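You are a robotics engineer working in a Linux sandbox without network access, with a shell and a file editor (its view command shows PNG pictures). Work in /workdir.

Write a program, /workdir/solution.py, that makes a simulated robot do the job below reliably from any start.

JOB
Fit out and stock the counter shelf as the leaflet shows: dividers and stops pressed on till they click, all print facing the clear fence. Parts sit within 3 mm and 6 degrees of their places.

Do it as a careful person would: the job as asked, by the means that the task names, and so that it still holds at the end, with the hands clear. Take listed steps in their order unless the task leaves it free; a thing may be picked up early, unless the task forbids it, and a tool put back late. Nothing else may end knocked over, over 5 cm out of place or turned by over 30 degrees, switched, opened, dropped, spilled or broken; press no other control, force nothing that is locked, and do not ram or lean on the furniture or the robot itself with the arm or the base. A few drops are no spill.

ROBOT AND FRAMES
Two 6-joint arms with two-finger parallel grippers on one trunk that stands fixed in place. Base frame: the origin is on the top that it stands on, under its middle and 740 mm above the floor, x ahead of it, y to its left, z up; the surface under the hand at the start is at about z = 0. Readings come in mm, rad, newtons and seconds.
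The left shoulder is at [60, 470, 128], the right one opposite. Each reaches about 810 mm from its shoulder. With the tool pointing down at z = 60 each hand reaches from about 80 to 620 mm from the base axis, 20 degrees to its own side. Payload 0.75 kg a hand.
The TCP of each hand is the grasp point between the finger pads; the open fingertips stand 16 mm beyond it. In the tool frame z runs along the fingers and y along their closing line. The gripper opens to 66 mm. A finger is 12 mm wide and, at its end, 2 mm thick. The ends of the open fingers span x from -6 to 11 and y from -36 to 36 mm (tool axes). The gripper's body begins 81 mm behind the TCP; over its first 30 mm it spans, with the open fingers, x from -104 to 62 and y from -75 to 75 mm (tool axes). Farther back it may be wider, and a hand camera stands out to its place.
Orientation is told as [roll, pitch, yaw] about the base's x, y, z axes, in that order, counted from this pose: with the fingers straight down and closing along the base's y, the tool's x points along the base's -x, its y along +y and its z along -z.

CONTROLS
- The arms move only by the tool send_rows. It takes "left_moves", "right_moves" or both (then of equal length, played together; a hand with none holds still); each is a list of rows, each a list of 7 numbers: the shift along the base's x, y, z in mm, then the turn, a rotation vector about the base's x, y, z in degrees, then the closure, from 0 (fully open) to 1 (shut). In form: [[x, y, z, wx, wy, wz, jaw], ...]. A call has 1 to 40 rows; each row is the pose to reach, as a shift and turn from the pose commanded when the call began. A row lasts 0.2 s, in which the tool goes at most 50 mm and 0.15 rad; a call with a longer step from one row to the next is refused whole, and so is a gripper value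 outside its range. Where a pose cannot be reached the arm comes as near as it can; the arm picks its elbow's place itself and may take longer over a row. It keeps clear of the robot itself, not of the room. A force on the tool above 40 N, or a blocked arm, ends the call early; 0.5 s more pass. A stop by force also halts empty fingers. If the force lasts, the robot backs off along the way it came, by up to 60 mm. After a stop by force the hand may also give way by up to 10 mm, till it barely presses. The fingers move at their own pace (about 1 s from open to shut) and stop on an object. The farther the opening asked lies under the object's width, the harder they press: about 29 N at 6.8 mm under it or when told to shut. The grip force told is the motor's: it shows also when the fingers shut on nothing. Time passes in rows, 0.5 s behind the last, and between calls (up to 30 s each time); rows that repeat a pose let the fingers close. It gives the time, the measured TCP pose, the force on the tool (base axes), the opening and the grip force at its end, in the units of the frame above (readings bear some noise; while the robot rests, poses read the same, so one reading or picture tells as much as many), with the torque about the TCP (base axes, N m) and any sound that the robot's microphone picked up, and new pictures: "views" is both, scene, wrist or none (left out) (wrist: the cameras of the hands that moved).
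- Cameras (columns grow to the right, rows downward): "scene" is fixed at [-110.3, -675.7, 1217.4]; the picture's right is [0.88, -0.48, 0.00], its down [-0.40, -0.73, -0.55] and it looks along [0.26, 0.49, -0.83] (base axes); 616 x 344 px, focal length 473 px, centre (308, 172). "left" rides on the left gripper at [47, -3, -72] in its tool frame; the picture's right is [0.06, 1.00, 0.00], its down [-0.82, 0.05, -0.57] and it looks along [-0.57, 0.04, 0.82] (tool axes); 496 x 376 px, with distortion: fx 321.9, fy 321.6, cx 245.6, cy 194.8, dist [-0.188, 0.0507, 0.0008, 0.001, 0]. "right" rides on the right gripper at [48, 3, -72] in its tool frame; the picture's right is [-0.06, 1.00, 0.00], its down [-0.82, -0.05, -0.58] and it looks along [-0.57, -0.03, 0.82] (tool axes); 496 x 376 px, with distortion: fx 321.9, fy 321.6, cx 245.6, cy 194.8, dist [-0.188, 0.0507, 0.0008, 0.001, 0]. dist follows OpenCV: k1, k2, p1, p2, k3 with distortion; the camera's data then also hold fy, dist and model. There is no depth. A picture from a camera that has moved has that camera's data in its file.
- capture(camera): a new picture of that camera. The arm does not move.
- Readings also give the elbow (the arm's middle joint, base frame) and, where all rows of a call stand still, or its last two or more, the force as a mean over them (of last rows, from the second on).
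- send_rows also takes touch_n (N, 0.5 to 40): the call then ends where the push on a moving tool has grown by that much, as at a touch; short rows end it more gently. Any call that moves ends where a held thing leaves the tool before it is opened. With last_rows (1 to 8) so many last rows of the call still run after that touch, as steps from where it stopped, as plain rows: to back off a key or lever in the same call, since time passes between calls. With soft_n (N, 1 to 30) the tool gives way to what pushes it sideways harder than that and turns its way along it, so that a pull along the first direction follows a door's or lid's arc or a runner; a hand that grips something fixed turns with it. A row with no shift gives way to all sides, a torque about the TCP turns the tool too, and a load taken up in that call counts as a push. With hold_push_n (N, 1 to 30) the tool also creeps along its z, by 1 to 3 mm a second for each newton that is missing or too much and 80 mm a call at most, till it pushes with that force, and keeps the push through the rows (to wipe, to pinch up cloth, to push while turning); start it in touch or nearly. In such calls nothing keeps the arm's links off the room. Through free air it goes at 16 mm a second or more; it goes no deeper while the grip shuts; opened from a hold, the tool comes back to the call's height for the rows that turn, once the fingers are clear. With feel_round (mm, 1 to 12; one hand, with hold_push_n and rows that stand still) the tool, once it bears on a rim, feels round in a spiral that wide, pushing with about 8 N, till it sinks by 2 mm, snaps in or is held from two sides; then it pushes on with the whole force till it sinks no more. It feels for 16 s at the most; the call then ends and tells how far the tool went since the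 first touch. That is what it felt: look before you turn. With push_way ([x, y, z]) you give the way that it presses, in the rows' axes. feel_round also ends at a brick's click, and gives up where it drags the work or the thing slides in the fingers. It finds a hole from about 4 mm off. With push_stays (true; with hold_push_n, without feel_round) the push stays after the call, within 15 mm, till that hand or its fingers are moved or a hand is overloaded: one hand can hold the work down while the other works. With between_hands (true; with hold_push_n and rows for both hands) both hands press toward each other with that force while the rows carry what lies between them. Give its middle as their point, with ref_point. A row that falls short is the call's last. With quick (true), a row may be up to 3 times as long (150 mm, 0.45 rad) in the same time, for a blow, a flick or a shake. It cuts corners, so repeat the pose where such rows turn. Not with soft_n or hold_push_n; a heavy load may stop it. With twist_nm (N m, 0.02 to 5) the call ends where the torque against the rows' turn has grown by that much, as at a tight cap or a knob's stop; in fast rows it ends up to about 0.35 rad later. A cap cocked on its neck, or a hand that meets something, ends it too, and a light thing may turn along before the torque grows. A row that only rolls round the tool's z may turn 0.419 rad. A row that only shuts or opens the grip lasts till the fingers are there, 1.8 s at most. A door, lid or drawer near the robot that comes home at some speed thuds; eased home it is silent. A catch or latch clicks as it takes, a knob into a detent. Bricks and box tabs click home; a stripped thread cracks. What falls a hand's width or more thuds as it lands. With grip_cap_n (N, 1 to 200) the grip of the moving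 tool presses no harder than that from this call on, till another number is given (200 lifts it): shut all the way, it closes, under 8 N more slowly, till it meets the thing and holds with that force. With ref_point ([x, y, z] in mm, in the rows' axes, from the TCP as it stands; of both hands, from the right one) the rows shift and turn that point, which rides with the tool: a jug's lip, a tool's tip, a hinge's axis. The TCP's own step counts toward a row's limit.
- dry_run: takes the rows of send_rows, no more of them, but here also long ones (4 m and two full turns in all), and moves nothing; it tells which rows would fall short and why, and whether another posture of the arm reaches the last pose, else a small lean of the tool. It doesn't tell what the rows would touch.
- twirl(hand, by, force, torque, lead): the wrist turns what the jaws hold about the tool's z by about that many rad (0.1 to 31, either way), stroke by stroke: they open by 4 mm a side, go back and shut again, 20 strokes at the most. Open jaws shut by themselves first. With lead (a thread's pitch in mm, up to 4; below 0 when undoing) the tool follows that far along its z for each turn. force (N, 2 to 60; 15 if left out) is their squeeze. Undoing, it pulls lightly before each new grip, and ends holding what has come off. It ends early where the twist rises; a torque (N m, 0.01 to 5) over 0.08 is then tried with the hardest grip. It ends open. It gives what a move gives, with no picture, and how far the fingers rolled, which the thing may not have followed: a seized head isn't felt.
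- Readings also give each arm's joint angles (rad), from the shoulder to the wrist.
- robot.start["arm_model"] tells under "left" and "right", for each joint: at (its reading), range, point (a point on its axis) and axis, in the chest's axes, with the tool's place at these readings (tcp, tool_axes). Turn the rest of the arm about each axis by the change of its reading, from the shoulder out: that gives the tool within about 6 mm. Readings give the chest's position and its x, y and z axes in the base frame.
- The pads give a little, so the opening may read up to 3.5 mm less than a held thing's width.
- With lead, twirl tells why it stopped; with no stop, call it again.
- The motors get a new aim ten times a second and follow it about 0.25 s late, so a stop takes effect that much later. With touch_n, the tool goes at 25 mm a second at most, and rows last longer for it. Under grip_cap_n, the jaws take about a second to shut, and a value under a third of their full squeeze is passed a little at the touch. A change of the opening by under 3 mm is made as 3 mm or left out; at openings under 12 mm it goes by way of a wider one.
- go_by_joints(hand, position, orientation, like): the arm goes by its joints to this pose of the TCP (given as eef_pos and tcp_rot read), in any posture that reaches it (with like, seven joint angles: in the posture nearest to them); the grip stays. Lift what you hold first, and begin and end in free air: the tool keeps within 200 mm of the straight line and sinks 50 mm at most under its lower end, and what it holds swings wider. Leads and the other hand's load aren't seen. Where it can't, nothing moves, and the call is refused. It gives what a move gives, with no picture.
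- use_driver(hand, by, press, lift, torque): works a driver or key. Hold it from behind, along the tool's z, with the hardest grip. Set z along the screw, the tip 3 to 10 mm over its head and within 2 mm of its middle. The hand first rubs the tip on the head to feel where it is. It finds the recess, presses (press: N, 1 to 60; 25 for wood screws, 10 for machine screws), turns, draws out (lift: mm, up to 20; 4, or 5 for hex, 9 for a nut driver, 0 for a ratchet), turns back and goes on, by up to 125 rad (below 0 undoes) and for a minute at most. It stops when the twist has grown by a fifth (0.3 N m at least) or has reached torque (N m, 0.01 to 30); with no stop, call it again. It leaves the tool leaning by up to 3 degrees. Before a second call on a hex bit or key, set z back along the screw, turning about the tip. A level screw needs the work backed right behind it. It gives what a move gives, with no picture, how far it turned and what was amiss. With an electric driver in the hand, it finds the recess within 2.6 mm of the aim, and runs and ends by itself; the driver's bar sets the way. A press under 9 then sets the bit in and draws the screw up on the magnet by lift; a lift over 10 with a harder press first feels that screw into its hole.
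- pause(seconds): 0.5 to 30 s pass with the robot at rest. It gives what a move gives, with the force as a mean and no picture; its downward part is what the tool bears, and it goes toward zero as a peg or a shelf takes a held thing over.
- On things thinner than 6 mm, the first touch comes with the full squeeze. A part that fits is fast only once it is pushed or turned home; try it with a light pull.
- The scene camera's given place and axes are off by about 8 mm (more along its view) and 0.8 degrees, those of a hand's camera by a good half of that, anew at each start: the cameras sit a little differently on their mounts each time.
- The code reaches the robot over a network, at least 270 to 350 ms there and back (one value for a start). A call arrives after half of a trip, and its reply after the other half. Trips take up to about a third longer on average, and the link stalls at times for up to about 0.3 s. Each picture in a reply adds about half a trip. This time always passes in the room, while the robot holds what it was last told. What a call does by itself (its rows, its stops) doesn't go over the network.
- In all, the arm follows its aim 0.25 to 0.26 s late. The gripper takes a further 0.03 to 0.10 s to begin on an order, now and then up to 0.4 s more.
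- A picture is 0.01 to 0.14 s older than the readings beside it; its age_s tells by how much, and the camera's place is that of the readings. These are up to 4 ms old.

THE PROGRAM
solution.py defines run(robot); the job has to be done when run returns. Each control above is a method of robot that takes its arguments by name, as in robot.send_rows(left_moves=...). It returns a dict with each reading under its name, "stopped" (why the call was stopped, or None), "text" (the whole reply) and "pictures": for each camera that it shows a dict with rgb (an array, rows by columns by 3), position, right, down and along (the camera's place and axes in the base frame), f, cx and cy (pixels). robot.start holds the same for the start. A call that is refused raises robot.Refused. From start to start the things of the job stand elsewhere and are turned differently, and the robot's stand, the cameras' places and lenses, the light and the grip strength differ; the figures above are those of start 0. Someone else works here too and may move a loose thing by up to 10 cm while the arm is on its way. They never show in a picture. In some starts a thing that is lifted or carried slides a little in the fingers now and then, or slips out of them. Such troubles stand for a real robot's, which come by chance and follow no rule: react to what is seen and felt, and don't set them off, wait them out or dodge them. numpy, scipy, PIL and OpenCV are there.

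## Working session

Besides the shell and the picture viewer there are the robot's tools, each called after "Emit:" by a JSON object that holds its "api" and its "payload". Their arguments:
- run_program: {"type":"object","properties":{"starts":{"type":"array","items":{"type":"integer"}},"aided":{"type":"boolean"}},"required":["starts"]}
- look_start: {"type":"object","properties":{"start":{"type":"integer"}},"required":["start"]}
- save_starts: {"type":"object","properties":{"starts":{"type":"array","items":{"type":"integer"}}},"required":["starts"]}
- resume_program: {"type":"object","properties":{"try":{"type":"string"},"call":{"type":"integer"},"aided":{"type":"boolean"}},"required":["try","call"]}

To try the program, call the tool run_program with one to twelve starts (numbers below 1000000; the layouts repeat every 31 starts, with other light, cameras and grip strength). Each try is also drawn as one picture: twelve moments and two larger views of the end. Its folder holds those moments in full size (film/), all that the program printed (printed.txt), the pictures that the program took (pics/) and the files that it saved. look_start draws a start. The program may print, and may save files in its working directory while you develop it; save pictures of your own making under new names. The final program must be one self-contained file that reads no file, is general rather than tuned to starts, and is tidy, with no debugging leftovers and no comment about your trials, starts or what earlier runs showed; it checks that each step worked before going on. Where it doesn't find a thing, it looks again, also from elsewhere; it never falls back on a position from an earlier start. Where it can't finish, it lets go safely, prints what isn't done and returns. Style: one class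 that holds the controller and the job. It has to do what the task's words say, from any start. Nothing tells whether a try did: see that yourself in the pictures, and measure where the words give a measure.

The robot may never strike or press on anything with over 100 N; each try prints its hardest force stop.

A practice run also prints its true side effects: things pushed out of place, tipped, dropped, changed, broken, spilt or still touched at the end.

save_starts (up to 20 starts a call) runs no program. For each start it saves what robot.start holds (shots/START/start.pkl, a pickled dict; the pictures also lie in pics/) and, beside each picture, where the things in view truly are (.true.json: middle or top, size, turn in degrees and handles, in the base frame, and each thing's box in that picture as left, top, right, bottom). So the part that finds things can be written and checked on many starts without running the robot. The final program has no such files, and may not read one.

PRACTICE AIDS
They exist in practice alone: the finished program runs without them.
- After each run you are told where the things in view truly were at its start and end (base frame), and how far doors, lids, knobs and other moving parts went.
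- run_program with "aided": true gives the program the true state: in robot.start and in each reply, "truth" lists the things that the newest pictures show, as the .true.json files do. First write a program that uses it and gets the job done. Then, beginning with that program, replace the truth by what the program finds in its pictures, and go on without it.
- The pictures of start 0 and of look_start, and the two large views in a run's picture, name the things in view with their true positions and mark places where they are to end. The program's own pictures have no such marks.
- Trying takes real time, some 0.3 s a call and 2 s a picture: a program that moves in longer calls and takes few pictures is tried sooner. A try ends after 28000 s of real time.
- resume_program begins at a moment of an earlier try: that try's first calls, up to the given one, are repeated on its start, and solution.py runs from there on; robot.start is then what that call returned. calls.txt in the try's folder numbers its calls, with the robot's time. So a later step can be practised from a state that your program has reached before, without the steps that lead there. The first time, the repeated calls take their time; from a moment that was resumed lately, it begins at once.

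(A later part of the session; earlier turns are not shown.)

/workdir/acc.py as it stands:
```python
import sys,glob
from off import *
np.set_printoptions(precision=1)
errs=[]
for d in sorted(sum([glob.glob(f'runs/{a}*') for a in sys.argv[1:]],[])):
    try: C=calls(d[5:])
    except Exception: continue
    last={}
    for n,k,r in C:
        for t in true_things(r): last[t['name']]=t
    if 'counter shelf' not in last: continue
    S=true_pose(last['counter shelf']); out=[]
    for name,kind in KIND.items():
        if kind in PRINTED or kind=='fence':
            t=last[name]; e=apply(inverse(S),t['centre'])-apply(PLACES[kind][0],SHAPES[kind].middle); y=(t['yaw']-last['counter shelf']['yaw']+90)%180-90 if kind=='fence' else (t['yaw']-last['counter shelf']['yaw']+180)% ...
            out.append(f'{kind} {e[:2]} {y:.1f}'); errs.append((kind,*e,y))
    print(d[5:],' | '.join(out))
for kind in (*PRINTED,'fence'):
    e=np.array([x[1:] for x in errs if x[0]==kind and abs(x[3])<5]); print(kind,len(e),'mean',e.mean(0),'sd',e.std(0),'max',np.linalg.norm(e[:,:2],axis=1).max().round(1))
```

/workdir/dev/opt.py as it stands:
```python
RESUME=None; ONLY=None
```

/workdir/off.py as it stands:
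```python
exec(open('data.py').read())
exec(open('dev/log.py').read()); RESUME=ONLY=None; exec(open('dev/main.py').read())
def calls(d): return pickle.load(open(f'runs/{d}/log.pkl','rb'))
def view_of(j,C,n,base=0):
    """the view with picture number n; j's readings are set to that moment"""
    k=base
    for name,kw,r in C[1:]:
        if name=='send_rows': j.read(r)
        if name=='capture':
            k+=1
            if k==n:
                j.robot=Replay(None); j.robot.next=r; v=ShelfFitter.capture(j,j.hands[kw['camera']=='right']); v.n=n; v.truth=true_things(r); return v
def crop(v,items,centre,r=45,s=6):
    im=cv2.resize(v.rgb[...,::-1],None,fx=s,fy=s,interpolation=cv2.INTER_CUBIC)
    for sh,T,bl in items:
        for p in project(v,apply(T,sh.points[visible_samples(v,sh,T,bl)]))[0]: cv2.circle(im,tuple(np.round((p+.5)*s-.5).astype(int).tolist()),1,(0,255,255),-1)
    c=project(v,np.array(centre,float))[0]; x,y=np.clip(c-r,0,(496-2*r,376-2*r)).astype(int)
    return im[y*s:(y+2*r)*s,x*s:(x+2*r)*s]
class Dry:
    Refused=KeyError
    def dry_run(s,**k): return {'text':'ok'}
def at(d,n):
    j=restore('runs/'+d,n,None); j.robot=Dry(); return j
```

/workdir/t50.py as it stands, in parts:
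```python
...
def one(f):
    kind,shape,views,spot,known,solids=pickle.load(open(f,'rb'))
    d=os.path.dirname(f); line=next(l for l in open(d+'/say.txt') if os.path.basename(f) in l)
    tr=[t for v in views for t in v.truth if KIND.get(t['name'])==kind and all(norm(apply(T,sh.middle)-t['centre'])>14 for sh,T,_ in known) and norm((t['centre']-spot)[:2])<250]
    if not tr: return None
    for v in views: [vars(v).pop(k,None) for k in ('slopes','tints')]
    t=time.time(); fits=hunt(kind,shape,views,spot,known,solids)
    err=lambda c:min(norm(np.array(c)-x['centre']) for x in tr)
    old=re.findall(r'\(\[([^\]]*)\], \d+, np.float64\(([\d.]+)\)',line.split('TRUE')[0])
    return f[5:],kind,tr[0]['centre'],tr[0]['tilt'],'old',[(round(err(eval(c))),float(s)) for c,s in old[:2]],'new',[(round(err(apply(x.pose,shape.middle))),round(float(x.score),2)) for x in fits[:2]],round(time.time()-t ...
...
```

Emit:
{"api": "run_program", "payload": {"starts": [227,228,229,230,231,232,233,234,235,236,237,238], "aided": true}}

```text
start 227: the program ran to its end; ended at 1457 s after 819 calls; force stops 0; side effects: none; picture: runs/075_start227/film.png
truly, at the start (base frame, mm): counter shelf middle [203.0, -99.0, 19.0], turned 108.0 degrees; front fence middle [472.0, -288.0, 25.0], turned -88.0 degrees; header board middle [520.0, -287.0, 76.0], turned -88.0 degrees; dish bar pack middle [394.0, -102.0, 34.0], turned -99.0 degrees; freshener pack middle [102.0, -312.0, 45.0], turned -3.0 degrees; rose soap pack middle [300.0, -381.0, 38.0], turned 63.0 degrees; lane divider middle [404.0, 22.0, 28.0], turned -63.0 degrees; lane divider middle [218.0, 130.0, 28.0], turned -109.0 degrees; lane divider middle [362.0, 170.0, 28.0], turned -126.0 degrees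; lane divider middle [280.0, 266.0, 28.0], turned -98.0 degrees; back stop middle [497.0, 196.0, 6.0], turned 89.0 degrees; back stop middle [485.0, 269.0, 6.0], turned -28.0 degrees; back stop middle [405.0, 256.0, 6.0], turned 170.0 degrees; panel holder middle [496.0, -288.0, 13.0], turned -88.0 degrees; figure three tile middle [395.0, 393.0, 35.0], turned -90.0 degrees; figure four tile middle [325.0, 417.0, 35.0], turned -90.0 degrees
truly, at the end (base frame, mm): counter shelf middle [203.0, -99.0, 19.0], turned 108.0 degrees; front fence middle [264.0, -79.0, 35.0], turned -72.0 degrees; header board middle [140.0, -119.0, 86.0], turned 108.0 degrees; dish bar pack middle [259.0, -163.0, 52.0], turned 108.0 degrees; freshener pack middle [231.0, -79.0, 63.0], turned 108.0 degrees; rose soap pack middle [206.0, -4.0, 56.0], turned 108.0 degrees; lane divider middle [211.0, -122.0, 46.0], turned 108.0 degrees; lane divider middle [244.0, -225.0, 46.0], turned -72.0 degrees; lane divider middle [189.0, -57.0, 46.0], turned 108.0 degrees; lane divider middle [162.0, 27.0, 46.0], turned -72.0 degrees; back stop middle [227.0, -174.0, 39.0], turned 109.0 degrees; back stop middle [175.0, -15.0, 39.0], turned -72.0 degrees; back stop middle [199.0, -90.0, 39.0], turned 109.0 degrees; rupee tile middle [325.0, 513.0, 35.0], turned -90.0 degrees; figure five tile middle [325.0, 465.0, 35.0], turned -90.0 degrees; figure seven tile middle [395.0, 537.0, 35.0], turned -90.0 degrees
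Trouble: the blue was not lifted.
Trouble: the right hand has not got through.
The shelf is fitted out and stocked.

start 228: the program ran to its end; ended at 1330 s after 716 calls; force stops 0; side effects: none; picture: runs/075_start228/film.png
truly, at the start (base frame, mm): counter shelf middle [277.0, -3.0, 19.0], turned 93.0 degrees; front fence middle [408.0, -199.0, 25.0], turned -95.0 degrees; header board middle [455.0, -203.0, 76.0], turned -95.0 degrees; dish bar pack middle [119.0, -82.0, 34.0], turned 102.0 degrees; freshener pack middle [426.0, 82.0, 45.0], turned 91.0 degrees; rose soap pack middle [256.0, -229.0, 38.0], turned -138.0 degrees; lane divider middle [117.0, 79.0, 28.0], turned -73.0 degrees; lane divider middle [154.0, 186.0, 28.0], turned -102.0 degrees; lane divider middle [269.0, 253.0, 28.0], turned -116.0 degrees; lane divider middle [261.0, 326.0, 28.0], turned -85.0 degrees; back stop middle [409.0, 412.0, 6.0], turned -173.0 degrees; back stop middle [395.0, 300.0, 6.0], turned -132.0 degrees; back stop middle [262.0, 417.0, 6.0], turned 135.0 degrees; figure three tile middle [345.0, 493.0, 35.0], turned -90.0 degrees; figure four tile middle [275.0, 517.0, 35.0], turned -90.0 degrees; figure one tile middle [345.0, 541.0, 35.0], turned -90.0 degrees
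truly, at the end (base frame, mm): counter shelf middle [277.0, -3.0, 19.0], turned 93.0 degrees; front fence middle [341.0, 0.0, 35.0], turned -87.0 degrees; header board middle [211.0, -6.0, 86.0], turned 93.0 degrees; dish bar pack middle [315.0, -79.0, 52.0], turned 93.0 degrees; freshener pack middle [308.0, 9.0, 63.0], turned 93.0 degrees; rose soap pack middle [307.0, 86.0, 56.0], turned 94.0 degrees; lane divider middle [278.0, -27.0, 46.0], turned 93.0 degrees; lane divider middle [275.0, 41.0, 46.0], turned -87.0 degrees; lane divider middle [270.0, 130.0, 46.0], turned -87.0 degrees; lane divider middle [284.0, -136.0, 46.0], turned 93.0 degrees; back stop middle [280.0, -82.0, 39.0], turned 94.0 degrees; back stop middle [272.0, 85.0, 39.0], turned 93.0 degrees; back stop middle [276.0, 7.0, 39.0], turned 94.0 degrees; figure one tile middle [345.0, 541.0, 35.0], turned -90.0 degrees; figure three tile middle [345.0, 493.0, 35.0], turned -90.0 degrees; figure four tile middle [275.0, 517.0, 35.0], turned -90.0 degrees
Trouble: the right hand has not got through.
The shelf is fitted out and stocked.

start 229: the program ran to its end; ended at 1570 s after 792 calls; force stops 0; side effects: none; picture: runs/075_start229/film.png
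truly, at the start (base frame, mm): counter shelf middle [170.0, -20.0, 19.0], turned 98.0 degrees; front fence middle [450.0, -154.0, 25.0], turned -90.0 degrees; header board middle [498.0, -154.0, 76.0], turned -90.0 degrees; dish bar pack middle [335.0, -120.0, 34.0], turned 85.0 degrees; freshener pack middle [438.0, 52.0, 45.0], turned -112.0 degrees; rose soap pack middle [153.0, -250.0, 38.0], turned 37.0 degrees; lane divider middle [387.0, 141.0, 28.0], turned -118.0 degrees; lane divider middle [314.0, 246.0, 28.0], turned -91.0 degrees; lane divider middle [229.0, 192.0, 28.0], turned -89.0 degrees; lane divider middle [173.0, 340.0, 28.0], turned -124.0 degrees; back stop middle [515.0, 44.0, 6.0], turned 107.0 degrees; back stop middle [326.0, 372.0, 6.0], turned -48.0 degrees; back stop middle [485.0, 143.0, 6.0], turned 45.0 degrees; panel holder middle [474.0, -154.0, 13.0], turned -90.0 degrees; figure three tile middle [395.0, 493.0, 35.0], turned -90.0 degrees; figure four tile middle [325.0, 517.0, 35.0], turned -90.0 degrees
truly, at the end (base frame, mm): counter shelf middle [198.0, -28.0, 19.0], turned 99.0 degrees; front fence middle [261.0, -18.0, 35.0], turned -81.0 degrees; header board middle [132.0, -38.0, 86.0], turned 99.0 degrees; dish bar pack middle [242.0, -101.0, 52.0], turned 99.0 degrees; freshener pack middle [228.0, -13.0, 63.0], turned 99.0 degrees; rose soap pack middle [217.0, 65.0, 56.0], turned 99.0 degrees; lane divider middle [191.0, 16.0, 46.0], turned -81.0 degrees; lane divider middle [177.0, 103.0, 46.0], turned -81.0 degrees; lane divider middle [218.0, -159.0, 46.0], turned 99.0 degrees; lane divider middle [201.0, -52.0, 46.0], turned -81.0 degrees; back stop middle [209.0, -106.0, 39.0], turned 99.0 degrees;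 back stop middle [183.0, 59.0, 39.0], turned -81.0 degrees; back stop middle [195.0, -18.0, 39.0], turned 100.0 degrees; figure four tile middle [325.0, 517.0, 35.0], turned -90.0 degrees; figure five tile middle [325.0, 565.0, 35.0], turned -90.0 degrees; figure one tile middle [395.0, 541.0, 35.0], turned -90.0 degrees
Trouble: the fingers missed the header.
The shelf is fitted out and stocked.

start 230: the program ran to its end; ended at 1373 s after 791 calls; force stops 0; side effects: none; picture: runs/075_start230/film.png
truly, at the start (base frame, mm): counter shelf middle [243.0, -14.0, 19.0], turned -23.0 degrees; front fence middle [453.0, -205.0, 25.0], turned -92.0 degrees; header board middle [501.0, -207.0, 76.0], turned -92.0 degrees; dish bar pack middle [326.0, -289.0, 34.0], turned 30.0 degrees; freshener pack middle [207.0, -201.0, 45.0], turned -99.0 degrees; rose soap pack middle [148.0, -340.0, 38.0], turned 40.0 degrees; lane divider middle [370.0, 174.0, 28.0], turned -61.0 degrees; lane divider middle [228.0, 183.0, 28.0], turned -82.0 degrees; lane divider middle [211.0, 278.0, 28.0], turned -92.0 degrees; lane divider middle [254.0, 231.0, 28.0], turned -90.0 degrees; back stop middle [368.0, 248.0, 6.0], turned -115.0 degrees; back stop middle [412.0, 318.0, 6.0], turned 55.0 degrees; back stop middle [500.0, 221.0, 6.0], turned 118.0 degrees; panel holder middle [477.0, -206.0, 13.0], turned -92.0 degrees; figure three tile middle [395.0, 493.0, 35.0], turned -90.0 degrees; counter shelf leaflet middle [649.0, 81.0, 133.0], turned -89.0 degrees
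truly, at the end (base frame, mm): counter shelf middle [243.0, -14.0, 19.0], turned -23.0 degrees; front fence middle [219.0, -73.0, 35.0], turned -23.0 degrees; header board middle [269.0, 47.0, 86.0], turned -22.0 degrees; dish bar pack middle [159.0, -14.0, 52.0], turned -23.0 degrees; freshener pack middle [240.0, -48.0, 63.0], turned -22.0 degrees; rose soap pack middle [313.0, -78.0, 56.0], turned -22.0 degrees; lane divider middle [120.0, 37.0, 46.0], turned 157.0 degrees; lane divider middle [284.0, -31.0, 46.0], turned -23.0 degrees; lane divider middle [221.0, -5.0, 46.0], turned 158.0 degrees; lane divider middle [366.0, -65.0, 46.0], turned 157.0 degrees; back stop middle [325.0, -47.0, 39.0], turned -23.0 degrees; figure four tile middle [325.0, 517.0, 35.0], turned -90.0 degrees; figure five tile middle [325.0, 565.0, 35.0], turned -90.0 degrees; figure one tile middle [395.0, 541.0, 35.0], turned -90.0 degrees; figure three tile middle [395.0, 493.0, 35.0], turned -90.0 degrees; rupee tile middle [325.0, 613.0, 35.0], turned -90.0 degrees
The shelf is fitted out and stocked.

start 231: the program ran to its end; ended at 1663 s after 934 calls; force stops 0; side effects: none; picture: runs/075_start231/film.png
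truly, at the start (base frame, mm): counter shelf middle [234.0, 12.0, 19.0], turned 36.0 degrees; front fence middle [442.0, -234.0, 25.0], turned -94.0 degrees; header board middle [490.0, -238.0, 76.0], turned -94.0 degrees; dish bar pack middle [210.0, -410.0, 34.0], turned 20.0 degrees; freshener pack middle [632.0, -182.0, 45.0], turned -23.0 degrees; rose soap pack middle [273.0, -224.0, 38.0], turned 15.0 degrees; lane divider middle [301.0, 208.0, 28.0], turned -91.0 degrees; lane divider middle [307.0, 254.0, 28.0], turned -83.0 degrees; lane divider middle [296.0, 306.0, 28.0], turned -93.0 degrees; lane divider middle [356.0, 371.0, 28.0], turned -64.0 degrees; back stop middle [404.0, 275.0, 6.0], turned -180.0 degrees; back stop middle [484.0, 347.0, 6.0], turned -29.0 degrees; back stop middle [439.0, 116.0, 6.0], turned -16.0 degrees; panel holder middle [466.0, -236.0, 13.0], turned -94.0 degrees; figure three tile middle [395.0, 493.0, 35.0], turned -90.0 degrees; counter shelf leaflet middle [652.0, 183.0, 133.0], turned -92.0 degrees
truly, at the end (base frame, mm): counter shelf middle [234.0, 12.0, 19.0], turned 36.0 degrees; front fence middle [272.0, -39.0, 35.0], turned -144.0 degrees; header board middle [195.0, 65.0, 86.0], turned 36.0 degrees; dish bar pack middle [190.0, -61.0, 52.0], turned 36.0 degrees; freshener pack middle [262.0, -9.0, 63.0], turned 36.0 degrees; rose soap pack middle [325.0, 37.0, 56.0], turned 36.0 degrees; lane divider middle [126.0, -66.0, 46.0], turned -144.0 degrees; lane divider middle [342.0, 90.0, 46.0], turned -144.0 degrees; lane divider middle [270.0, 38.0, 46.0], turned 36.0 degrees; lane divider middle [214.0, -2.0, 46.0], turned 36.0 degrees; back stop middle [305.0, 65.0, 39.0], turned 36.0 degrees;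 back stop middle [242.0, 18.0, 39.0], turned 37.0 degrees; figure four tile middle [325.0, 517.0, 35.0], turned -90.0 degrees; figure five tile middle [325.0, 565.0, 35.0], turned -90.0 degrees; figure three tile middle [395.0, 493.0, 35.0], turned -90.0 degrees; figure one tile middle [395.0, 541.0, 35.0], turned -90.0 degrees
Trouble: the way to the stop is blocked.
Trouble: the fingers missed the blue.
Trouble: the right hand has not got through.
The shelf is fitted out and stocked.

start 232: the program ran to its end; ended at 1846 s after 1149 calls; force stops 0; side effects: none; picture: runs/075_start232/film.png
truly, at the start (base frame, mm): counter shelf middle [343.0, 28.0, 19.0], turned 3.0 degrees; front fence middle [404.0, -231.0, 25.0], turned -94.0 degrees; header board middle [452.0, -235.0, 76.0], turned -94.0 degrees; dish bar pack middle [311.0, -227.0, 34.0], turned 104.0 degrees; freshener pack middle [161.0, -172.0, 45.0], turned -17.0 degrees; rose soap pack middle [153.0, -354.0, 38.0], turned -62.0 degrees; lane divider middle [148.0, 140.0, 28.0], turned -86.0 degrees; lane divider middle [227.0, 199.0, 28.0], turned -87.0 degrees; lane divider middle [308.0, 144.0, 28.0], turned -90.0 degrees; lane divider middle [174.0, 271.0, 28.0], turned -84.0 degrees; back stop middle [99.0, -37.0, 6.0], turned -30.0 degrees; back stop middle [431.0, 255.0, 6.0], turned 104.0 degrees; back stop middle [311.0, 298.0, 6.0], turned 83.0 degrees; figure three tile middle [345.0, 443.0, 35.0], turned -90.0 degrees; figure four tile middle [275.0, 467.0, 35.0], turned -90.0 degrees; figure one tile middle [345.0, 491.0, 35.0], turned -90.0 degrees
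truly, at the end (base frame, mm): counter shelf middle [343.0, 28.0, 19.0], turned 3.0 degrees; front fence middle [346.0, -36.0, 35.0], turned -177.0 degrees; header board middle [339.0, 94.0, 86.0], turned 3.0 degrees; dish bar pack middle [267.0, -8.0, 52.0], turned 3.0 degrees; freshener pack middle [355.0, -5.0, 63.0], turned 3.0 degrees; rose soap pack middle [434.0, 1.0, 56.0], turned 4.0 degrees; lane divider middle [319.0, 27.0, 46.0], turned 3.0 degrees; lane divider middle [387.0, 31.0, 46.0], turned 3.0 degrees; lane divider middle [476.0, 36.0, 46.0], turned -177.0 degrees; lane divider middle [210.0, 20.0, 46.0], turned -177.0 degrees; back stop middle [264.0, 24.0, 39.0], turned 3.0 degrees; back stop middle [431.0, 34.0, 39.0], turned 3.0 degrees; back stop middle [353.0, 29.0, 39.0], turned 3.0 degrees; figure nine tile middle [345.0, 539.0, 35.0], turned -90.0 degrees; figure one tile middle [345.0, 491.0, 35.0], turned -90.0 degrees; figure five tile middle [275.0, 515.0, 35.0], turned -90.0 degrees
Trouble: the fingers missed the stop.
Trouble: the way to the red is blocked.
Trouble: the way to the red is blocked.
Trouble: the way to the red is blocked.
Trouble: the way to the red is blocked.
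Trouble: the way to the red is blocked.
Trouble: the red was not lifted.
The shelf is fitted out and stocked.

start 233: the program ran to its end; ended at 1413 s after 770 calls; force stops 0; side effects: none; picture: runs/075_start233/film.png
truly, at the start (base frame, mm): counter shelf middle [262.0, 4.0, 19.0], turned -136.0 degrees; front fence middle [456.0, -190.0, 25.0], turned -90.0 degrees; header board middle [504.0, -190.0, 76.0], turned -90.0 degrees; dish bar pack middle [394.0, -331.0, 34.0], turned -78.0 degrees; freshener pack middle [302.0, -240.0, 45.0], turned 14.0 degrees; lane divider middle [253.0, 194.0, 28.0], turned -95.0 degrees; lane divider middle [208.0, 256.0, 28.0], turned -87.0 degrees; lane divider middle [308.0, 301.0, 28.0], turned -84.0 degrees; lane divider middle [214.0, 360.0, 28.0], turned -81.0 degrees; back stop middle [465.0, 120.0, 6.0], turned 39.0 degrees; back stop middle [495.0, 39.0, 6.0], turned -122.0 degrees; back stop middle [399.0, 221.0, 6.0], turned -120.0 degrees; panel holder middle [480.0, -190.0, 13.0], turned -90.0 degrees; counter shelf leaflet middle [650.0, 185.0, 133.0], turned -91.0 degrees; figure three tile middle [395.0, 493.0, 35.0], turned -90.0 degrees; figure four tile middle [325.0, 517.0, 35.0], turned -90.0 degrees
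truly, at the end (base frame, mm): counter shelf middle [262.0, 4.0, 19.0], turned -136.0 degrees; front fence middle [217.0, 50.0, 35.0], turned -136.0 degrees; header board middle [308.0, -43.0, 86.0], turned -136.0 degrees; dish bar pack middle [296.0, 82.0, 52.0], turned -137.0 degrees; freshener pack middle [231.0, 20.0, 63.0], turned -136.0 degrees; rose soap pack middle [176.0, -34.0, 56.0], turned -136.0 degrees; lane divider middle [358.0, 96.0, 46.0], turned 44.0 degrees; lane divider middle [230.0, -26.0, 46.0], turned -136.0 degrees; lane divider middle [166.0, -88.0, 46.0], turned -136.0 degrees; lane divider middle [280.0, 21.0, 46.0], turned -136.0 degrees; back stop middle [255.0, -3.0, 39.0], turned -136.0 degrees; back stop middle [319.0, 58.0, 39.0], turned -136.0 degrees; figure four tile middle [325.0, 517.0, 35.0], turned -90.0 degrees; figure five tile middle [325.0, 565.0, 35.0], turned -90.0 degrees; figure one tile middle [395.0, 541.0, 35.0], turned -90.0 degrees; figure three tile middle [395.0, 493.0, 35.0], turned -90.0 degrees
The shelf is fitted out and stocked.

start 234: the program ran to its end; ended at 1412 s after 724 calls; force stops 0; side effects: none; picture: runs/075_start234/film.png
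truly, at the start (base frame, mm): counter shelf middle [245.0, -87.0, 19.0], turned -130.0 degrees; front fence middle [434.0, -301.0, 25.0], turned -90.0 degrees; header board middle [482.0, -301.0, 76.0], turned -90.0 degrees; dish bar pack middle [343.0, -297.0, 34.0], turned 170.0 degrees; freshener pack middle [493.0, -32.0, 45.0], turned 143.0 degrees; rose soap pack middle [353.0, -458.0, 38.0], turned -22.0 degrees; lane divider middle [286.0, 110.0, 28.0], turned -89.0 degrees; lane divider middle [252.0, 156.0, 28.0], turned -84.0 degrees; lane divider middle [252.0, 193.0, 28.0], turned -89.0 degrees; lane divider middle [329.0, 281.0, 28.0], turned -58.0 degrees; back stop middle [506.0, 45.0, 6.0], turned 15.0 degrees; back stop middle [501.0, 112.0, 6.0], turned 168.0 degrees; back stop middle [482.0, 186.0, 6.0], turned 78.0 degrees; figure three tile middle [395.0, 393.0, 35.0], turned -90.0 degrees; figure four tile middle [325.0, 417.0, 35.0], turned -90.0 degrees; figure one tile middle [395.0, 441.0, 35.0], turned -90.0 degrees
truly, at the end (base frame, mm): counter shelf middle [245.0, -87.0, 19.0], turned -130.0 degrees; front fence middle [197.0, -45.0, 35.0], turned -130.0 degrees; header board middle [296.0, -129.0, 86.0], turned -131.0 degrees; dish bar pack middle [271.0, -5.0, 52.0], turned -131.0 degrees; freshener pack middle [214.0, -72.0, 63.0], turned -130.0 degrees; rose soap pack middle [162.0, -133.0, 56.0], turned -130.0 degrees; lane divider middle [159.0, -188.0, 46.0], turned 50.0 degrees; lane divider middle [261.0, -68.0, 46.0], turned -130.0 degrees; lane divider middle [331.0, 14.0, 46.0], turned -130.0 degrees; lane divider middle [216.0, -121.0, 46.0], turned -131.0 degrees; back stop middle [297.0, -28.0, 39.0], turned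 50.0 degrees; back stop middle [239.0, -95.0, 39.0], turned 49.0 degrees; back stop middle [188.0, -155.0, 39.0], turned -131.0 degrees; rupee tile middle [325.0, 513.0, 35.0], turned -90.0 degrees; figure five tile middle [325.0, 465.0, 35.0], turned -90.0 degrees; figure seven tile middle [395.0, 537.0, 35.0], turned -90.0 degrees
The shelf is fitted out and stocked.

start 235: the program ran to its end; ended at 1327 s after 744 calls; force stops 0; side effects: none; picture: runs/075_start235/film.png
truly, at the start (base frame, mm): counter shelf middle [260.0, 0.0, 19.0], turned -90.0 degrees; front fence middle [398.0, -190.0, 25.0], turned -97.0 degrees; header board middle [445.0, -196.0, 76.0], turned -97.0 degrees; dish bar pack middle [284.0, -221.0, 34.0], turned -170.0 degrees; freshener pack middle [140.0, -222.0, 45.0], turned 179.0 degrees; rose soap pack middle [215.0, -302.0, 38.0], turned -92.0 degrees; lane divider middle [134.0, 204.0, 28.0], turned -83.0 degrees; lane divider middle [204.0, 250.0, 28.0], turned -83.0 degrees; lane divider middle [307.0, 305.0, 28.0], turned -95.0 degrees; lane divider middle [162.0, 336.0, 28.0], turned -79.0 degrees; back stop middle [309.0, 247.0, 6.0], turned -144.0 degrees; back stop middle [232.0, 192.0, 6.0], turned 86.0 degrees; back stop middle [287.0, 365.0, 6.0], turned -57.0 degrees; figure three tile middle [345.0, 493.0, 35.0], turned -90.0 degrees; figure one tile middle [345.0, 541.0, 35.0], turned -90.0 degrees; figure four tile middle [275.0, 517.0, 35.0], turned -90.0 degrees
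truly, at the end (base frame, mm): counter shelf middle [260.0, 0.0, 19.0], turned -90.0 degrees; front fence middle [196.0, 0.0, 35.0], turned -90.0 degrees; header board middle [326.0, 0.0, 86.0], turned -90.0 degrees; dish bar pack middle [227.0, 78.0, 52.0], turned -89.0 degrees; freshener pack middle [227.0, -10.0, 63.0], turned -90.0 degrees; rose soap pack middle [227.0, -88.0, 56.0], turned -90.0 degrees; lane divider middle [260.0, -44.0, 46.0], turned -90.0 degrees; lane divider middle [260.0, -133.0, 46.0], turned 90.0 degrees; lane divider middle [260.0, 133.0, 46.0], turned 90.0 degrees; lane divider middle [260.0, 24.0, 46.0], turned -90.0 degrees; back stop middle [261.0, 79.0, 39.0], turned 90.0 degrees; figure one tile middle [345.0, 541.0, 35.0], turned -90.0 degrees; figure three tile middle [345.0, 493.0, 35.0], turned -90.0 degrees; figure four tile middle [275.0, 517.0, 35.0], turned -90.0 degrees; figure nine tile middle [345.0, 589.0, 35.0], turned -90.0 degrees; figure five tile middle [275.0, 565.0, 35.0], turned -90.0 degrees
The shelf is fitted out and stocked.

start 236: the program ran to its end; ended at 1367 s after 753 calls; force stops 0; side effects: none; picture: runs/075_start236/film.png
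truly, at the start (base frame, mm): counter shelf middle [265.0, -8.0, 19.0], turned -16.0 degrees; front fence middle [469.0, -136.0, 25.0], turned -91.0 degrees; header board middle [517.0, -136.0, 76.0], turned -91.0 degrees; dish bar pack middle [270.0, -230.0, 34.0], turned 116.0 degrees; freshener pack middle [173.0, -174.0, 45.0], turned 174.0 degrees; rose soap pack middle [260.0, -353.0, 38.0], turned 86.0 degrees; lane divider middle [306.0, 186.0, 28.0], turned -73.0 degrees; lane divider middle [300.0, 247.0, 28.0], turned -75.0 degrees; lane divider middle [289.0, 305.0, 28.0], turned -93.0 degrees; lane divider middle [168.0, 339.0, 28.0], turned -121.0 degrees; back stop middle [176.0, 161.0, 6.0], turned -42.0 degrees; back stop middle [483.0, 83.0, 6.0], turned -137.0 degrees; back stop middle [484.0, 409.0, 6.0], turned 51.0 degrees; panel holder middle [493.0, -136.0, 13.0], turned -91.0 degrees; figure three tile middle [395.0, 493.0, 35.0], turned -90.0 degrees; figure four tile middle [325.0, 517.0, 35.0], turned -90.0 degrees
truly, at the end (base frame, mm): counter shelf middle [265.0, -8.0, 19.0], turned -15.0 degrees; front fence middle [248.0, -70.0, 35.0], turned -16.0 degrees; header board middle [283.0, 55.0, 86.0], turned -15.0 degrees; dish bar pack middle [180.0, -18.0, 52.0], turned -16.0 degrees; freshener pack middle [267.0, -42.0, 63.0], turned -15.0 degrees; rose soap pack middle [341.0, -63.0, 56.0], turned -15.0 degrees; lane divider middle [393.0, -43.0, 46.0], turned 165.0 degrees; lane divider middle [137.0, 28.0, 46.0], turned -16.0 degrees; lane divider middle [242.0, -1.0, 46.0], turned 165.0 degrees; lane divider middle [308.0, -20.0, 46.0], turned 164.0 degrees; back stop middle [189.0, 14.0, 39.0], turned -15.0 degrees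; back stop middle [275.0, -10.0, 39.0], turned -15.0 degrees; figure four tile middle [325.0, 517.0, 35.0], turned -90.0 degrees; figure five tile middle [325.0, 565.0, 35.0], turned -90.0 degrees; figure three tile middle [395.0, 493.0, 35.0], turned -90.0 degrees; figure one tile middle [395.0, 541.0, 35.0], turned -90.0 degrees
Trouble: the held header is not seen.
The shelf is fitted out and stocked.

start 237: the program ran to its end; ended at 1228 s after 666 calls; force stops 0; side effects: none; picture: runs/075_start237/film.png
truly, at the start (base frame, mm): counter shelf middle [232.0, -112.0, 19.0], turned -14.0 degrees; front fence middle [456.0, -316.0, 25.0], turned -96.0 degrees; header board middle [503.0, -321.0, 76.0], turned -96.0 degrees; dish bar pack middle [159.0, -307.0, 34.0], turned 134.0 degrees; freshener pack middle [218.0, -413.0, 45.0], turned -153.0 degrees; rose soap pack middle [318.0, -284.0, 38.0], turned 147.0 degrees; lane divider middle [420.0, 98.0, 28.0], turned -119.0 degrees; lane divider middle [178.0, 155.0, 28.0], turned -84.0 degrees; lane divider middle [316.0, 200.0, 28.0], turned -77.0 degrees; lane divider middle [324.0, 251.0, 28.0], turned -81.0 degrees; back stop middle [217.0, 99.0, 6.0], turned -140.0 degrees; back stop middle [442.0, 214.0, 6.0], turned 134.0 degrees; back stop middle [327.0, 89.0, 6.0], turned -5.0 degrees; panel holder middle [480.0, -318.0, 13.0], turned -96.0 degrees; counter shelf leaflet middle [622.0, 104.0, 133.0], turned -85.0 degrees; figure three tile middle [395.0, 393.0, 35.0], turned -90.0 degrees
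truly, at the end (base frame, mm): counter shelf middle [268.0, -97.0, 19.0], turned -14.0 degrees; front fence middle [252.0, -158.0, 35.0], turned -14.0 degrees; header board middle [284.0, -33.0, 86.0], turned -14.0 degrees; dish bar pack middle [184.0, -109.0, 52.0], turned -14.0 degrees; freshener pack middle [270.0, -131.0, 63.0], turned -14.0 degrees; rose soap pack middle [347.0, -149.0, 56.0], turned -15.0 degrees; lane divider middle [311.0, -107.0, 46.0], turned 166.0 degrees; lane divider middle [139.0, -64.0, 46.0], turned -14.0 degrees; lane divider middle [244.0, -91.0, 46.0], turned 166.0 degrees; lane divider middle [397.0, -129.0, 46.0], turned -14.0 degrees; back stop middle [192.0, -77.0, 39.0], turned -14.0 degrees; back stop middle [354.0, -118.0, 39.0], turned -15.0 degrees; panel holder middle [479.0, -318.0, 13.0], turned -96.0 degrees
The shelf is fitted out and stocked.

start 238: the program ran to its end; ended at 1567 s after 932 calls; force stops 0; side effects: none; picture: runs/075_start238/film.png
truly, at the start (base frame, mm): counter shelf middle [262.0, 30.0, 19.0], turned -157.0 degrees; front fence middle [459.0, -169.0, 25.0], turned -90.0 degrees; header board middle [507.0, -169.0, 76.0], turned -90.0 degrees; dish bar pack middle [208.0, -247.0, 34.0], turned 117.0 degrees; freshener pack middle [341.0, -155.0, 45.0], turned 82.0 degrees; rose soap pack middle [299.0, -363.0, 38.0], turned 62.0 degrees; lane divider middle [333.0, 194.0, 28.0], turned -100.0 degrees; lane divider middle [277.0, 248.0, 28.0], turned -92.0 degrees; lane divider middle [303.0, 296.0, 28.0], turned -86.0 degrees; lane divider middle [302.0, 376.0, 28.0], turned -110.0 degrees; back stop middle [401.0, 371.0, 6.0], turned -86.0 degrees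; back stop middle [492.0, 142.0, 6.0], turned 81.0 degrees; back stop middle [141.0, 208.0, 6.0], turned 43.0 degrees; figure three tile middle [395.0, 493.0, 35.0], turned -90.0 degrees; figure four tile middle [325.0, 517.0, 35.0], turned -90.0 degrees; figure one tile middle [395.0, 541.0, 35.0], turned -90.0 degrees
truly, at the end (base frame, mm): counter shelf middle [262.0, 30.0, 19.0], turned -157.0 degrees; front fence middle [237.0, 89.0, 35.0], turned 23.0 degrees; header board middle [289.0, -33.0, 86.0], turned -157.0 degrees; dish bar pack middle [322.0, 91.0, 52.0], turned -157.0 degrees; freshener pack middle [239.0, 58.0, 63.0], turned -157.0 degrees; rose soap pack middle [168.0, 26.0, 56.0], turned -158.0 degrees; lane divider middle [139.0, -21.0, 46.0], turned 23.0 degrees; lane divider middle [385.0, 81.0, 46.0], turned 23.0 degrees; lane divider middle [284.0, 39.0, 46.0], turned -157.0 degrees; lane divider middle [221.0, 13.0, 46.0], turned -157.0 degrees; back stop middle [335.0, 60.0, 39.0], turned 23.0 degrees; figure four tile middle [325.0, 517.0, 35.0], turned -90.0 degrees; figure five tile middle [325.0, 565.0, 35.0], turned -90.0 degrees; figure one tile middle [395.0, 541.0, 35.0], turned -90.0 degrees; figure three tile middle [395.0, 493.0, 35.0], turned -90.0 degrees; rupee tile middle [325.0, 613.0, 35.0], turned -90.0 degrees
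The shelf is fitted out and stocked.
```

```bash
cd /workdir; python3 acc.py 075 | cut -c1-200 | tail -5
```

```text
green 12 mean [ 0.1 -0.2  0.1 -0.2] sd [0.7 0.7 0.  0.6] max 1.6
blue 12 mean [ 0.2 -0.4  0.1  0.1] sd [0.6 0.8 0.  0.3] max 2.3
red 12 mean [-0.1 -0.3  0.6  0.1] sd [0.7 1.  0.  0.6] max 2.5
header 12 mean [ 0.  -0.6  0.5  0. ] sd [0.5 0.7 0.  0.4] max 1.8
fence 12 mean [-0.1  0.2 -0.  -0.1] sd [0.6 0.3 0.  0.3] max 1.4
```

```bash
cd /workdir && F='s/np.float64//g'; awk '/== red/{c++} c>=1' runs/075_start232/say.txt | grep -E "plan|TROUBLE|hunt|refit red|send" | sed -E "$F" | sed -E 's/(hunt[0-9]+.pkl [a-z]+ \[[^]]*\] [0-9]+s \[[^)]*\)).*TRUE/\1 TRUE/' | cut -c1-150 | head -34; for s in "232 missed" "231 blocked" "231 missed" "229 missed"; do set -- $s; echo "-- $s"; grep -B4 -m1 "$2" runs/075_start$1/say.txt | cut -c1-130; done
```

```text
    refit red v130r 0.83/189 [ 0.4  0.3 -0.1] [-0.1 -0.   0.1]  alt[0.83, 0.61]
plan(red) -> way(3.6 rightg(x0 c1.8) > rightg(x0 c1.8))
  refit red v131r 0.95/76 [-1.   1.6  2.3] [-0.3 -0.1 -0. ] 
  refit red v132r 0.95/76 [0.3 0.4 0.2] [-0.1 -0.1 -0.1] 
  send right False None None [0.7 0.2 1.7] OOR #708
  TROUBLE the way to the red is blocked
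    hunt hunt133.pkl red [ 157.5 -358.6    0. ] 44s [([157.0, -358.0, 39.0], 0, (0.75) TRUE [([153.0, -354.0, 38.0], 0)]
    refit red v136r 0.89/189 [-0.4 -0.7 -0.5] [ 0.5 -0.   0.2]  alt[0.89, 0.7]
    refit red v137r 0.81/189 [ 0.4  0.1 -0.1] [-0.1 -0.1  0.2]  alt[0.81, 0.67]
plan(red) -> way(8.6 rightg(x0 c1.8) > rightg(x0 c1.8))
  refit red v138r 0.96/76 [-0.2  2.5  2.6] [-0.3 -0.1 -0.1] 
  refit red v139r 0.94/76 [-0.4 -0.6 -0.3] [-0.2 -0.1 -0.1] 
  send right False None None [-0.6 -0.5  0.1] OOR #760
  TROUBLE the way to the red is blocked
    hunt hunt140.pkl red [ 157.1 -358.8    0. ] 37s [([157.0, -358.0, 39.0], 0, (0.77) TRUE [([153.0, -354.0, 38.0], 0)]
    refit red v143r 0.88/189 [-0.  -0.4 -0.4] [0.2 0.2 0. ]  alt[0.88, 0.7]
    refit red v144r 0.82/189 [-0.3  0.1  0.1] [-0.1 -0.   0.3]  alt[0.82, 0.67]
plan(red) -> way(11.6 rightg(x0 c0.0) spot[ 270 -120    0])
  refit red v145r 0.89/116 [0.3 0.6 2.2] [-0.  -0.1 -0.2] 
  refit red v146r 0.89/125 [-0.1  0.3 -0. ] [ 0.   0.  -0.1] 
  send right False None None [-0.9  0.8  2.1] OOR #805
  TROUBLE the way to the red is blocked
    hunt hunt147.pkl red [ 156.8 -358.6    0. ] 15s [([157.0, -358.0, 39.0], 0, (0.7) TRUE [([153.0, -354.0, 38.0], 0)]
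    refit red v150r 0.90/189 [-0.2 -0.8 -0.5] [0.3 0.2 0.4]  alt[0.9, 0.73]
    refit red v151r 0.84/189 [0.3 0.3 0.2] [ 0.  0. -0.]  alt[0.84, 0.69]
plan(red) -> way(13.6 rightg(x0 c1.8) > rightg(x0 c1.8))
  refit red v152r 0.94/76 [-0.8  1.8  2.1] [-0.3 -0.2  0.1] 
  refit red v153r 0.96/76 [0.3 0.3 0.2] [-0.2 -0.1 -0.1] 
  send right False None None [ 0.6 -0.5  1.9] OOR #854
  TROUBLE the way to the red is blocked
    hunt hunt154.pkl red [ 157.1 -358.5    0. ] 8s [([157.0, -358.0, 39.0], 0, (0.77) TRUE [([153.0, -354.0, 38.0], 0)]
    refit red v157r 0.91/189 [-0.3 -0.9 -0.5] [ 0.6 -0.   0.3]  alt[0.91, 0.72]
    refit red v158r 0.83/189 [ 0.3 -0.  -0.2] [-0.2 -0.1  0.3]  alt[0.83, 0.66]
plan(red) -> way(12.0 rightg(x0 c0.4) spot[ 270 -120    0])
-- 232 missed
hand_over(left ?) #168 t303 r301
  refit stop v52l 0.80/83 [-0.   1.   0.6] [ 0.4  0.  -0. ] 
  refit stop v53r 0.54/143 [ -4.5  -1.  -12.3] [0.5 0.5 0.1] 
  refit stop v54r 0.45/151 [-1.8 -1.2  0.5] [ 5.8 -0.1 -2.7] 
  TROUBLE the fingers missed the stop
-- 231 blocked
hand_over(left ?) #118 t294 r302
  refit stop v52l 0.75/82 [-0.2 -0.3 -0.9] [ 2.4  0.2 -0.6] 
  refit stop v53r 0.61/104 [ 1.  -5.5  1. ] [ 2.8 -0.3 -0.6] 
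  refit stop v54r 0.59/125 [ 0.2 -0.2 -1.4] [ 6.6  1.9 -0.7] 
  TROUBLE the way to the stop is blocked
-- 231 missed
plan(blue) -> way(12.0 rightg(x0 c4.0) spot[300 -90   0])
pick_up(right blue g(x0 c4.0)) #664 t1176 r979
  refit blue v136r 0.85/72 [5.7 4.8 2.2] [-0.2  0.1  0. ] 
  refit blue v137r 0.97/52 [-1.8 -0.8 -2.5] [-0.3  0.2  0.1] 
  TROUBLE the fingers missed the blue
-- 229 missed
  refit header v157r 0.80/212 [-1.2 -1.3  5.8] [-3.1  0.3 -0.3] 
  panel [  59.6 -113.3  211.6] tilt 2.1 true [  56.8 -114.3  212. ] yaw -8 tilt 2
  refit header v158r 0.59/83 [-8.6 -0.4  0.2] [-0.1 -1.8  0.4] 
  refit header v159r 0.50/104 [-2.9  0.5 -0.1] [ 0.  -1.1 -1. ] 
  TROUBLE the fingers missed the header
```

```bash
cd /workdir && ls && wc -l src/* && cat build.py && cat mk.sh
```

```text
acc.py
base.py
build.py
bundle.py
chk.py
data.py
dev
dig.sh
dry_d.pkl
e.py
e1.py
e2.py
e3.py
e4.py
e5.py
e6.py
e7.py
e8.py
e9.py
ed.py
faces.pkl
final_059.py
fing.pkl
fs1.py
h1.py
h2.py
m.png
meas.pkl
mk.sh
mont.py
o0.txt
o1.txt
off.py
p1.pkl
p1.py
p2.pkl
panels.pkl
pf.pkl
pf2.pkl
pics
pk.py
pr1.py
pr2.py
pr3.py
prints.pkl
prrows.pkl
q1.py
q10.py
q11.py
q12.py
q13.py
q14.py
q15.py
q16.py
q17.py
q18.py
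q2.py
q3.py
q4.py
q5.py
q6.py
q7.py
q8.py
q9.py
r1.py
r10.py
r11.py
r2.py
r3.py
r4.py
r5.py
r6.py
r7.py
r8.py
r9.py
runs
s1.py
s2.py
s3.py
s4.py
s5.py
s6.py
s7.py
shelf_fit.py
shelfposes.pkl
shots
solution.py
src
src_027
src_034
src_035
src_040
src_048
src_052
src_053
src_058
src_059
src_072
src_075
start0
t1.py
t10.py
t11.py
t12.py
t13.py
t14.py
t15.py
t16.py
t17.py
t18.py
t19.py
t2.py
t20.py
t21.py
t22.py
t23.py
t24.py
t25.py
t26.py
t27.py
t28.py
t29.py
t3.py
t30.py
t31.py
t32.py
t33.py
t34.py
t35.py
t36.py
t37.py
t4.py
t5.py
t50.py
t6.py
t7.py
t8.py
t9.py
top.png
top.py
tr.py
track.pkl
u1.py
u2.py
u3.py
u4.py
u5.py
v
var1.py
view.py
vis.py
vis0.py
w1.py
w2.py
w3.py
w4.py
w5.py
x1.py
x2.py
x3.py
x4.py
x5.py
y1.py
y2.py
y3.py
y4.py
z1.py
z2.py
z3.py
z4.py
z5.py
z6.py
z7.py
z8.py
   241 src/a_geom.py
   158 src/b_shapes.py
   207 src/c_vision.py
   214 src/c_wsearch.py
   133 src/c_xhunt.py
   189 src/d_paths.py
   317 src/d_plan.py
   404 src/e_control.py
   630 src/f_job.py
  2493 total
"""build.py [dev file ...]: src/*.py (+ dev files) -> solution.py"""
import sys,glob
def source(): return ''.join(open(f).read() for f in sorted(glob.glob('/workdir/src/*.py')))
if __name__=='__main__':
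    s=source()+''.join('\n\n'+open(f).read() for f in sys.argv[1:])
    compile(s,'solution.py','exec'); open('/workdir/solution.py','w').write(s); print(len(s.splitlines()),'lines')
#!/bin/bash
# mk.sh [RESUME tuple] [ONLY tuple]
cd /workdir; echo "RESUME=${1:-None}; ONLY=${2:-None}" > dev/opt.py; python3 build.py dev/log.py dev/opt.py dev/main.py $3
```

```bash
cd /workdir && grep -n "def close_on" -A60 src/*.py | head -120
```

```text
src/f_job.py:236:    def close_on(self, hand, thing, grasp):
src/f_job.py-237-        """Takes the open fingers to the thing, shuts them on it and tells its pose in the hand."""
src/f_job.py-238-        goal = self.pose_of(thing) @ grasp.pose
src/f_job.py-239-        free = self.glide(hand, goal, 8) and norm(hand.force) < 22
src/f_job.py-240-        if not free and thing.base is None and thing is not self.shelf:
src/f_job.py-241-            self.lose(thing)
src/f_job.py-242-        require(free, f'the way to the {thing.kind} is blocked')
src/f_job.py-243-        self.settle(hand, goal, within=FAIR)
src/f_job.py-244-        T, hand.grasp = self.pose_of(thing), grasp
src/f_job.py-245-        in_hand = inverse(self.pose_of(hand)) @ T
src/f_job.py-246-        self.set_opening(hand, 0, grip_cap_n=GRIPS.get(thing.kind, 200))
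src/f_job.py-247-        self.send(hand, [hand.aim] * 2)
src/f_job.py-248-        if not self.grips(hand):
src/f_job.py-249-            self.set_opening(hand, grasp.opening)
src/f_job.py-250-            require(False, f'the fingers missed the {thing.kind}')
src/f_job.py-251-        return pinched(in_hand, grasp) if grasp.square else in_hand
src/f_job.py-252-
src/f_job.py-253-    def carry(self, hand, thing, in_hand):
src/f_job.py-254-        hand.held, hand.grasp, thing.base, thing.pose = thing, held_grasp(hand.grasp, in_hand), hand, in_hand
src/f_job.py-255-
src/f_job.py-256-    def let_go(self, hand, way):
src/f_job.py-257-        """Opens the fingers a little and draws them back by this shift."""
src/f_job.py-258-        hand.held = None
src/f_job.py-259-        self.relax(hand)
src/f_job.py-260-        self.set_opening(hand, hand.grasp.width + RELEASE if hand.grasp.square else hand.grasp.opening)
src/f_job.py-261-        self.glide(hand, shift(*way) @ self.pose_of(hand))
src/f_job.py-262-
src/f_job.py-263-    def approach(self, hand, goal, height):
src/f_job.py-264-        """Begins an attempt at this tool pose: the other hand makes room, and this one comes to that height over it."""
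src/f_job.py-265-        self.attempt = hand, goal
src/f_job.py-266-        self.park(self.other(hand))
src/f_job.py-267-        require(self.travel(hand, drawn_up(goal, height)), f'the {hand.name} hand has not got through')
src/f_job.py-268-
src/f_job.py-269-    def take_hold(self, hand, thing, grasp):
src/f_job.py-270-        """Comes over the thing, looks at it from there till two looks agree, and grasps it."""
src/f_job.py-271-        if hand.opening > grasp.opening:
src/f_job.py-272-            self.set_opening(hand, grasp.opening)
src/f_job.py-273-        self.approach(hand, self.pose_of(thing) @ grasp.pose, RISE)
src/f_job.py-274-        self.set_opening(hand, grasp.opening)
src/f_job.py-275-        self.expect(self.capture(hand), thing)
src/f_job.py-276-        for _ in range(3):
src/f_job.py-277-            goal = self.pose_of(thing) @ grasp.pose
src/f_job.py-278-            require(self.glide(hand, drawn_up(goal, .7 * RISE)), f'the {thing.kind} is out of reach')
src/f_job.py-279-            self.settle(hand, drawn_up(goal, .7 * RISE), within=FAIR)
src/f_job.py-280-            self.expect(self.capture(hand), thing)
src/f_job.py-281-            if norm(apply(self.pose_of(thing) @ grasp.pose, TIP) - apply(goal, TIP)) < 4:
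src/f_job.py-282-                return self.close_on(hand, thing, grasp)
src/f_job.py-283-        self.lose(thing)
src/f_job.py-284-        raise RuntimeError(f'the looks at the {thing.kind} disagree')
src/f_job.py-285-
src/f_job.py-286-    def pick_up(self, hand, thing, grasp):
src/f_job.py-287-        thing.trail = [self.pose_of(thing)]
src/f_job.py-288-        self.carry(hand, thing, self.take_hold(hand, thing, grasp))
src/f_job.py-289-        require(self.glide(hand, shift(z=RISE) @ self.pose_of(hand), 8) and self.grips(hand),
src/f_job.py-290-                f'the {thing.kind} was not lifted')
src/f_job.py-291-        if thing.kind in PANELS:
src/f_job.py-292-            self.glide(hand, shift(z=RISE) @ self.pose_of(hand))
src/f_job.py-293-
src/f_job.py-294-    def nudge(self, hand, thing, grasp, spot):
src/f_job.py-295-        """Feels for a part with the shut fingers and, bearing lightly on it, leads it to the spot."""
src/f_job.py-296-        move = inverse(thing.pose) @ spot
```

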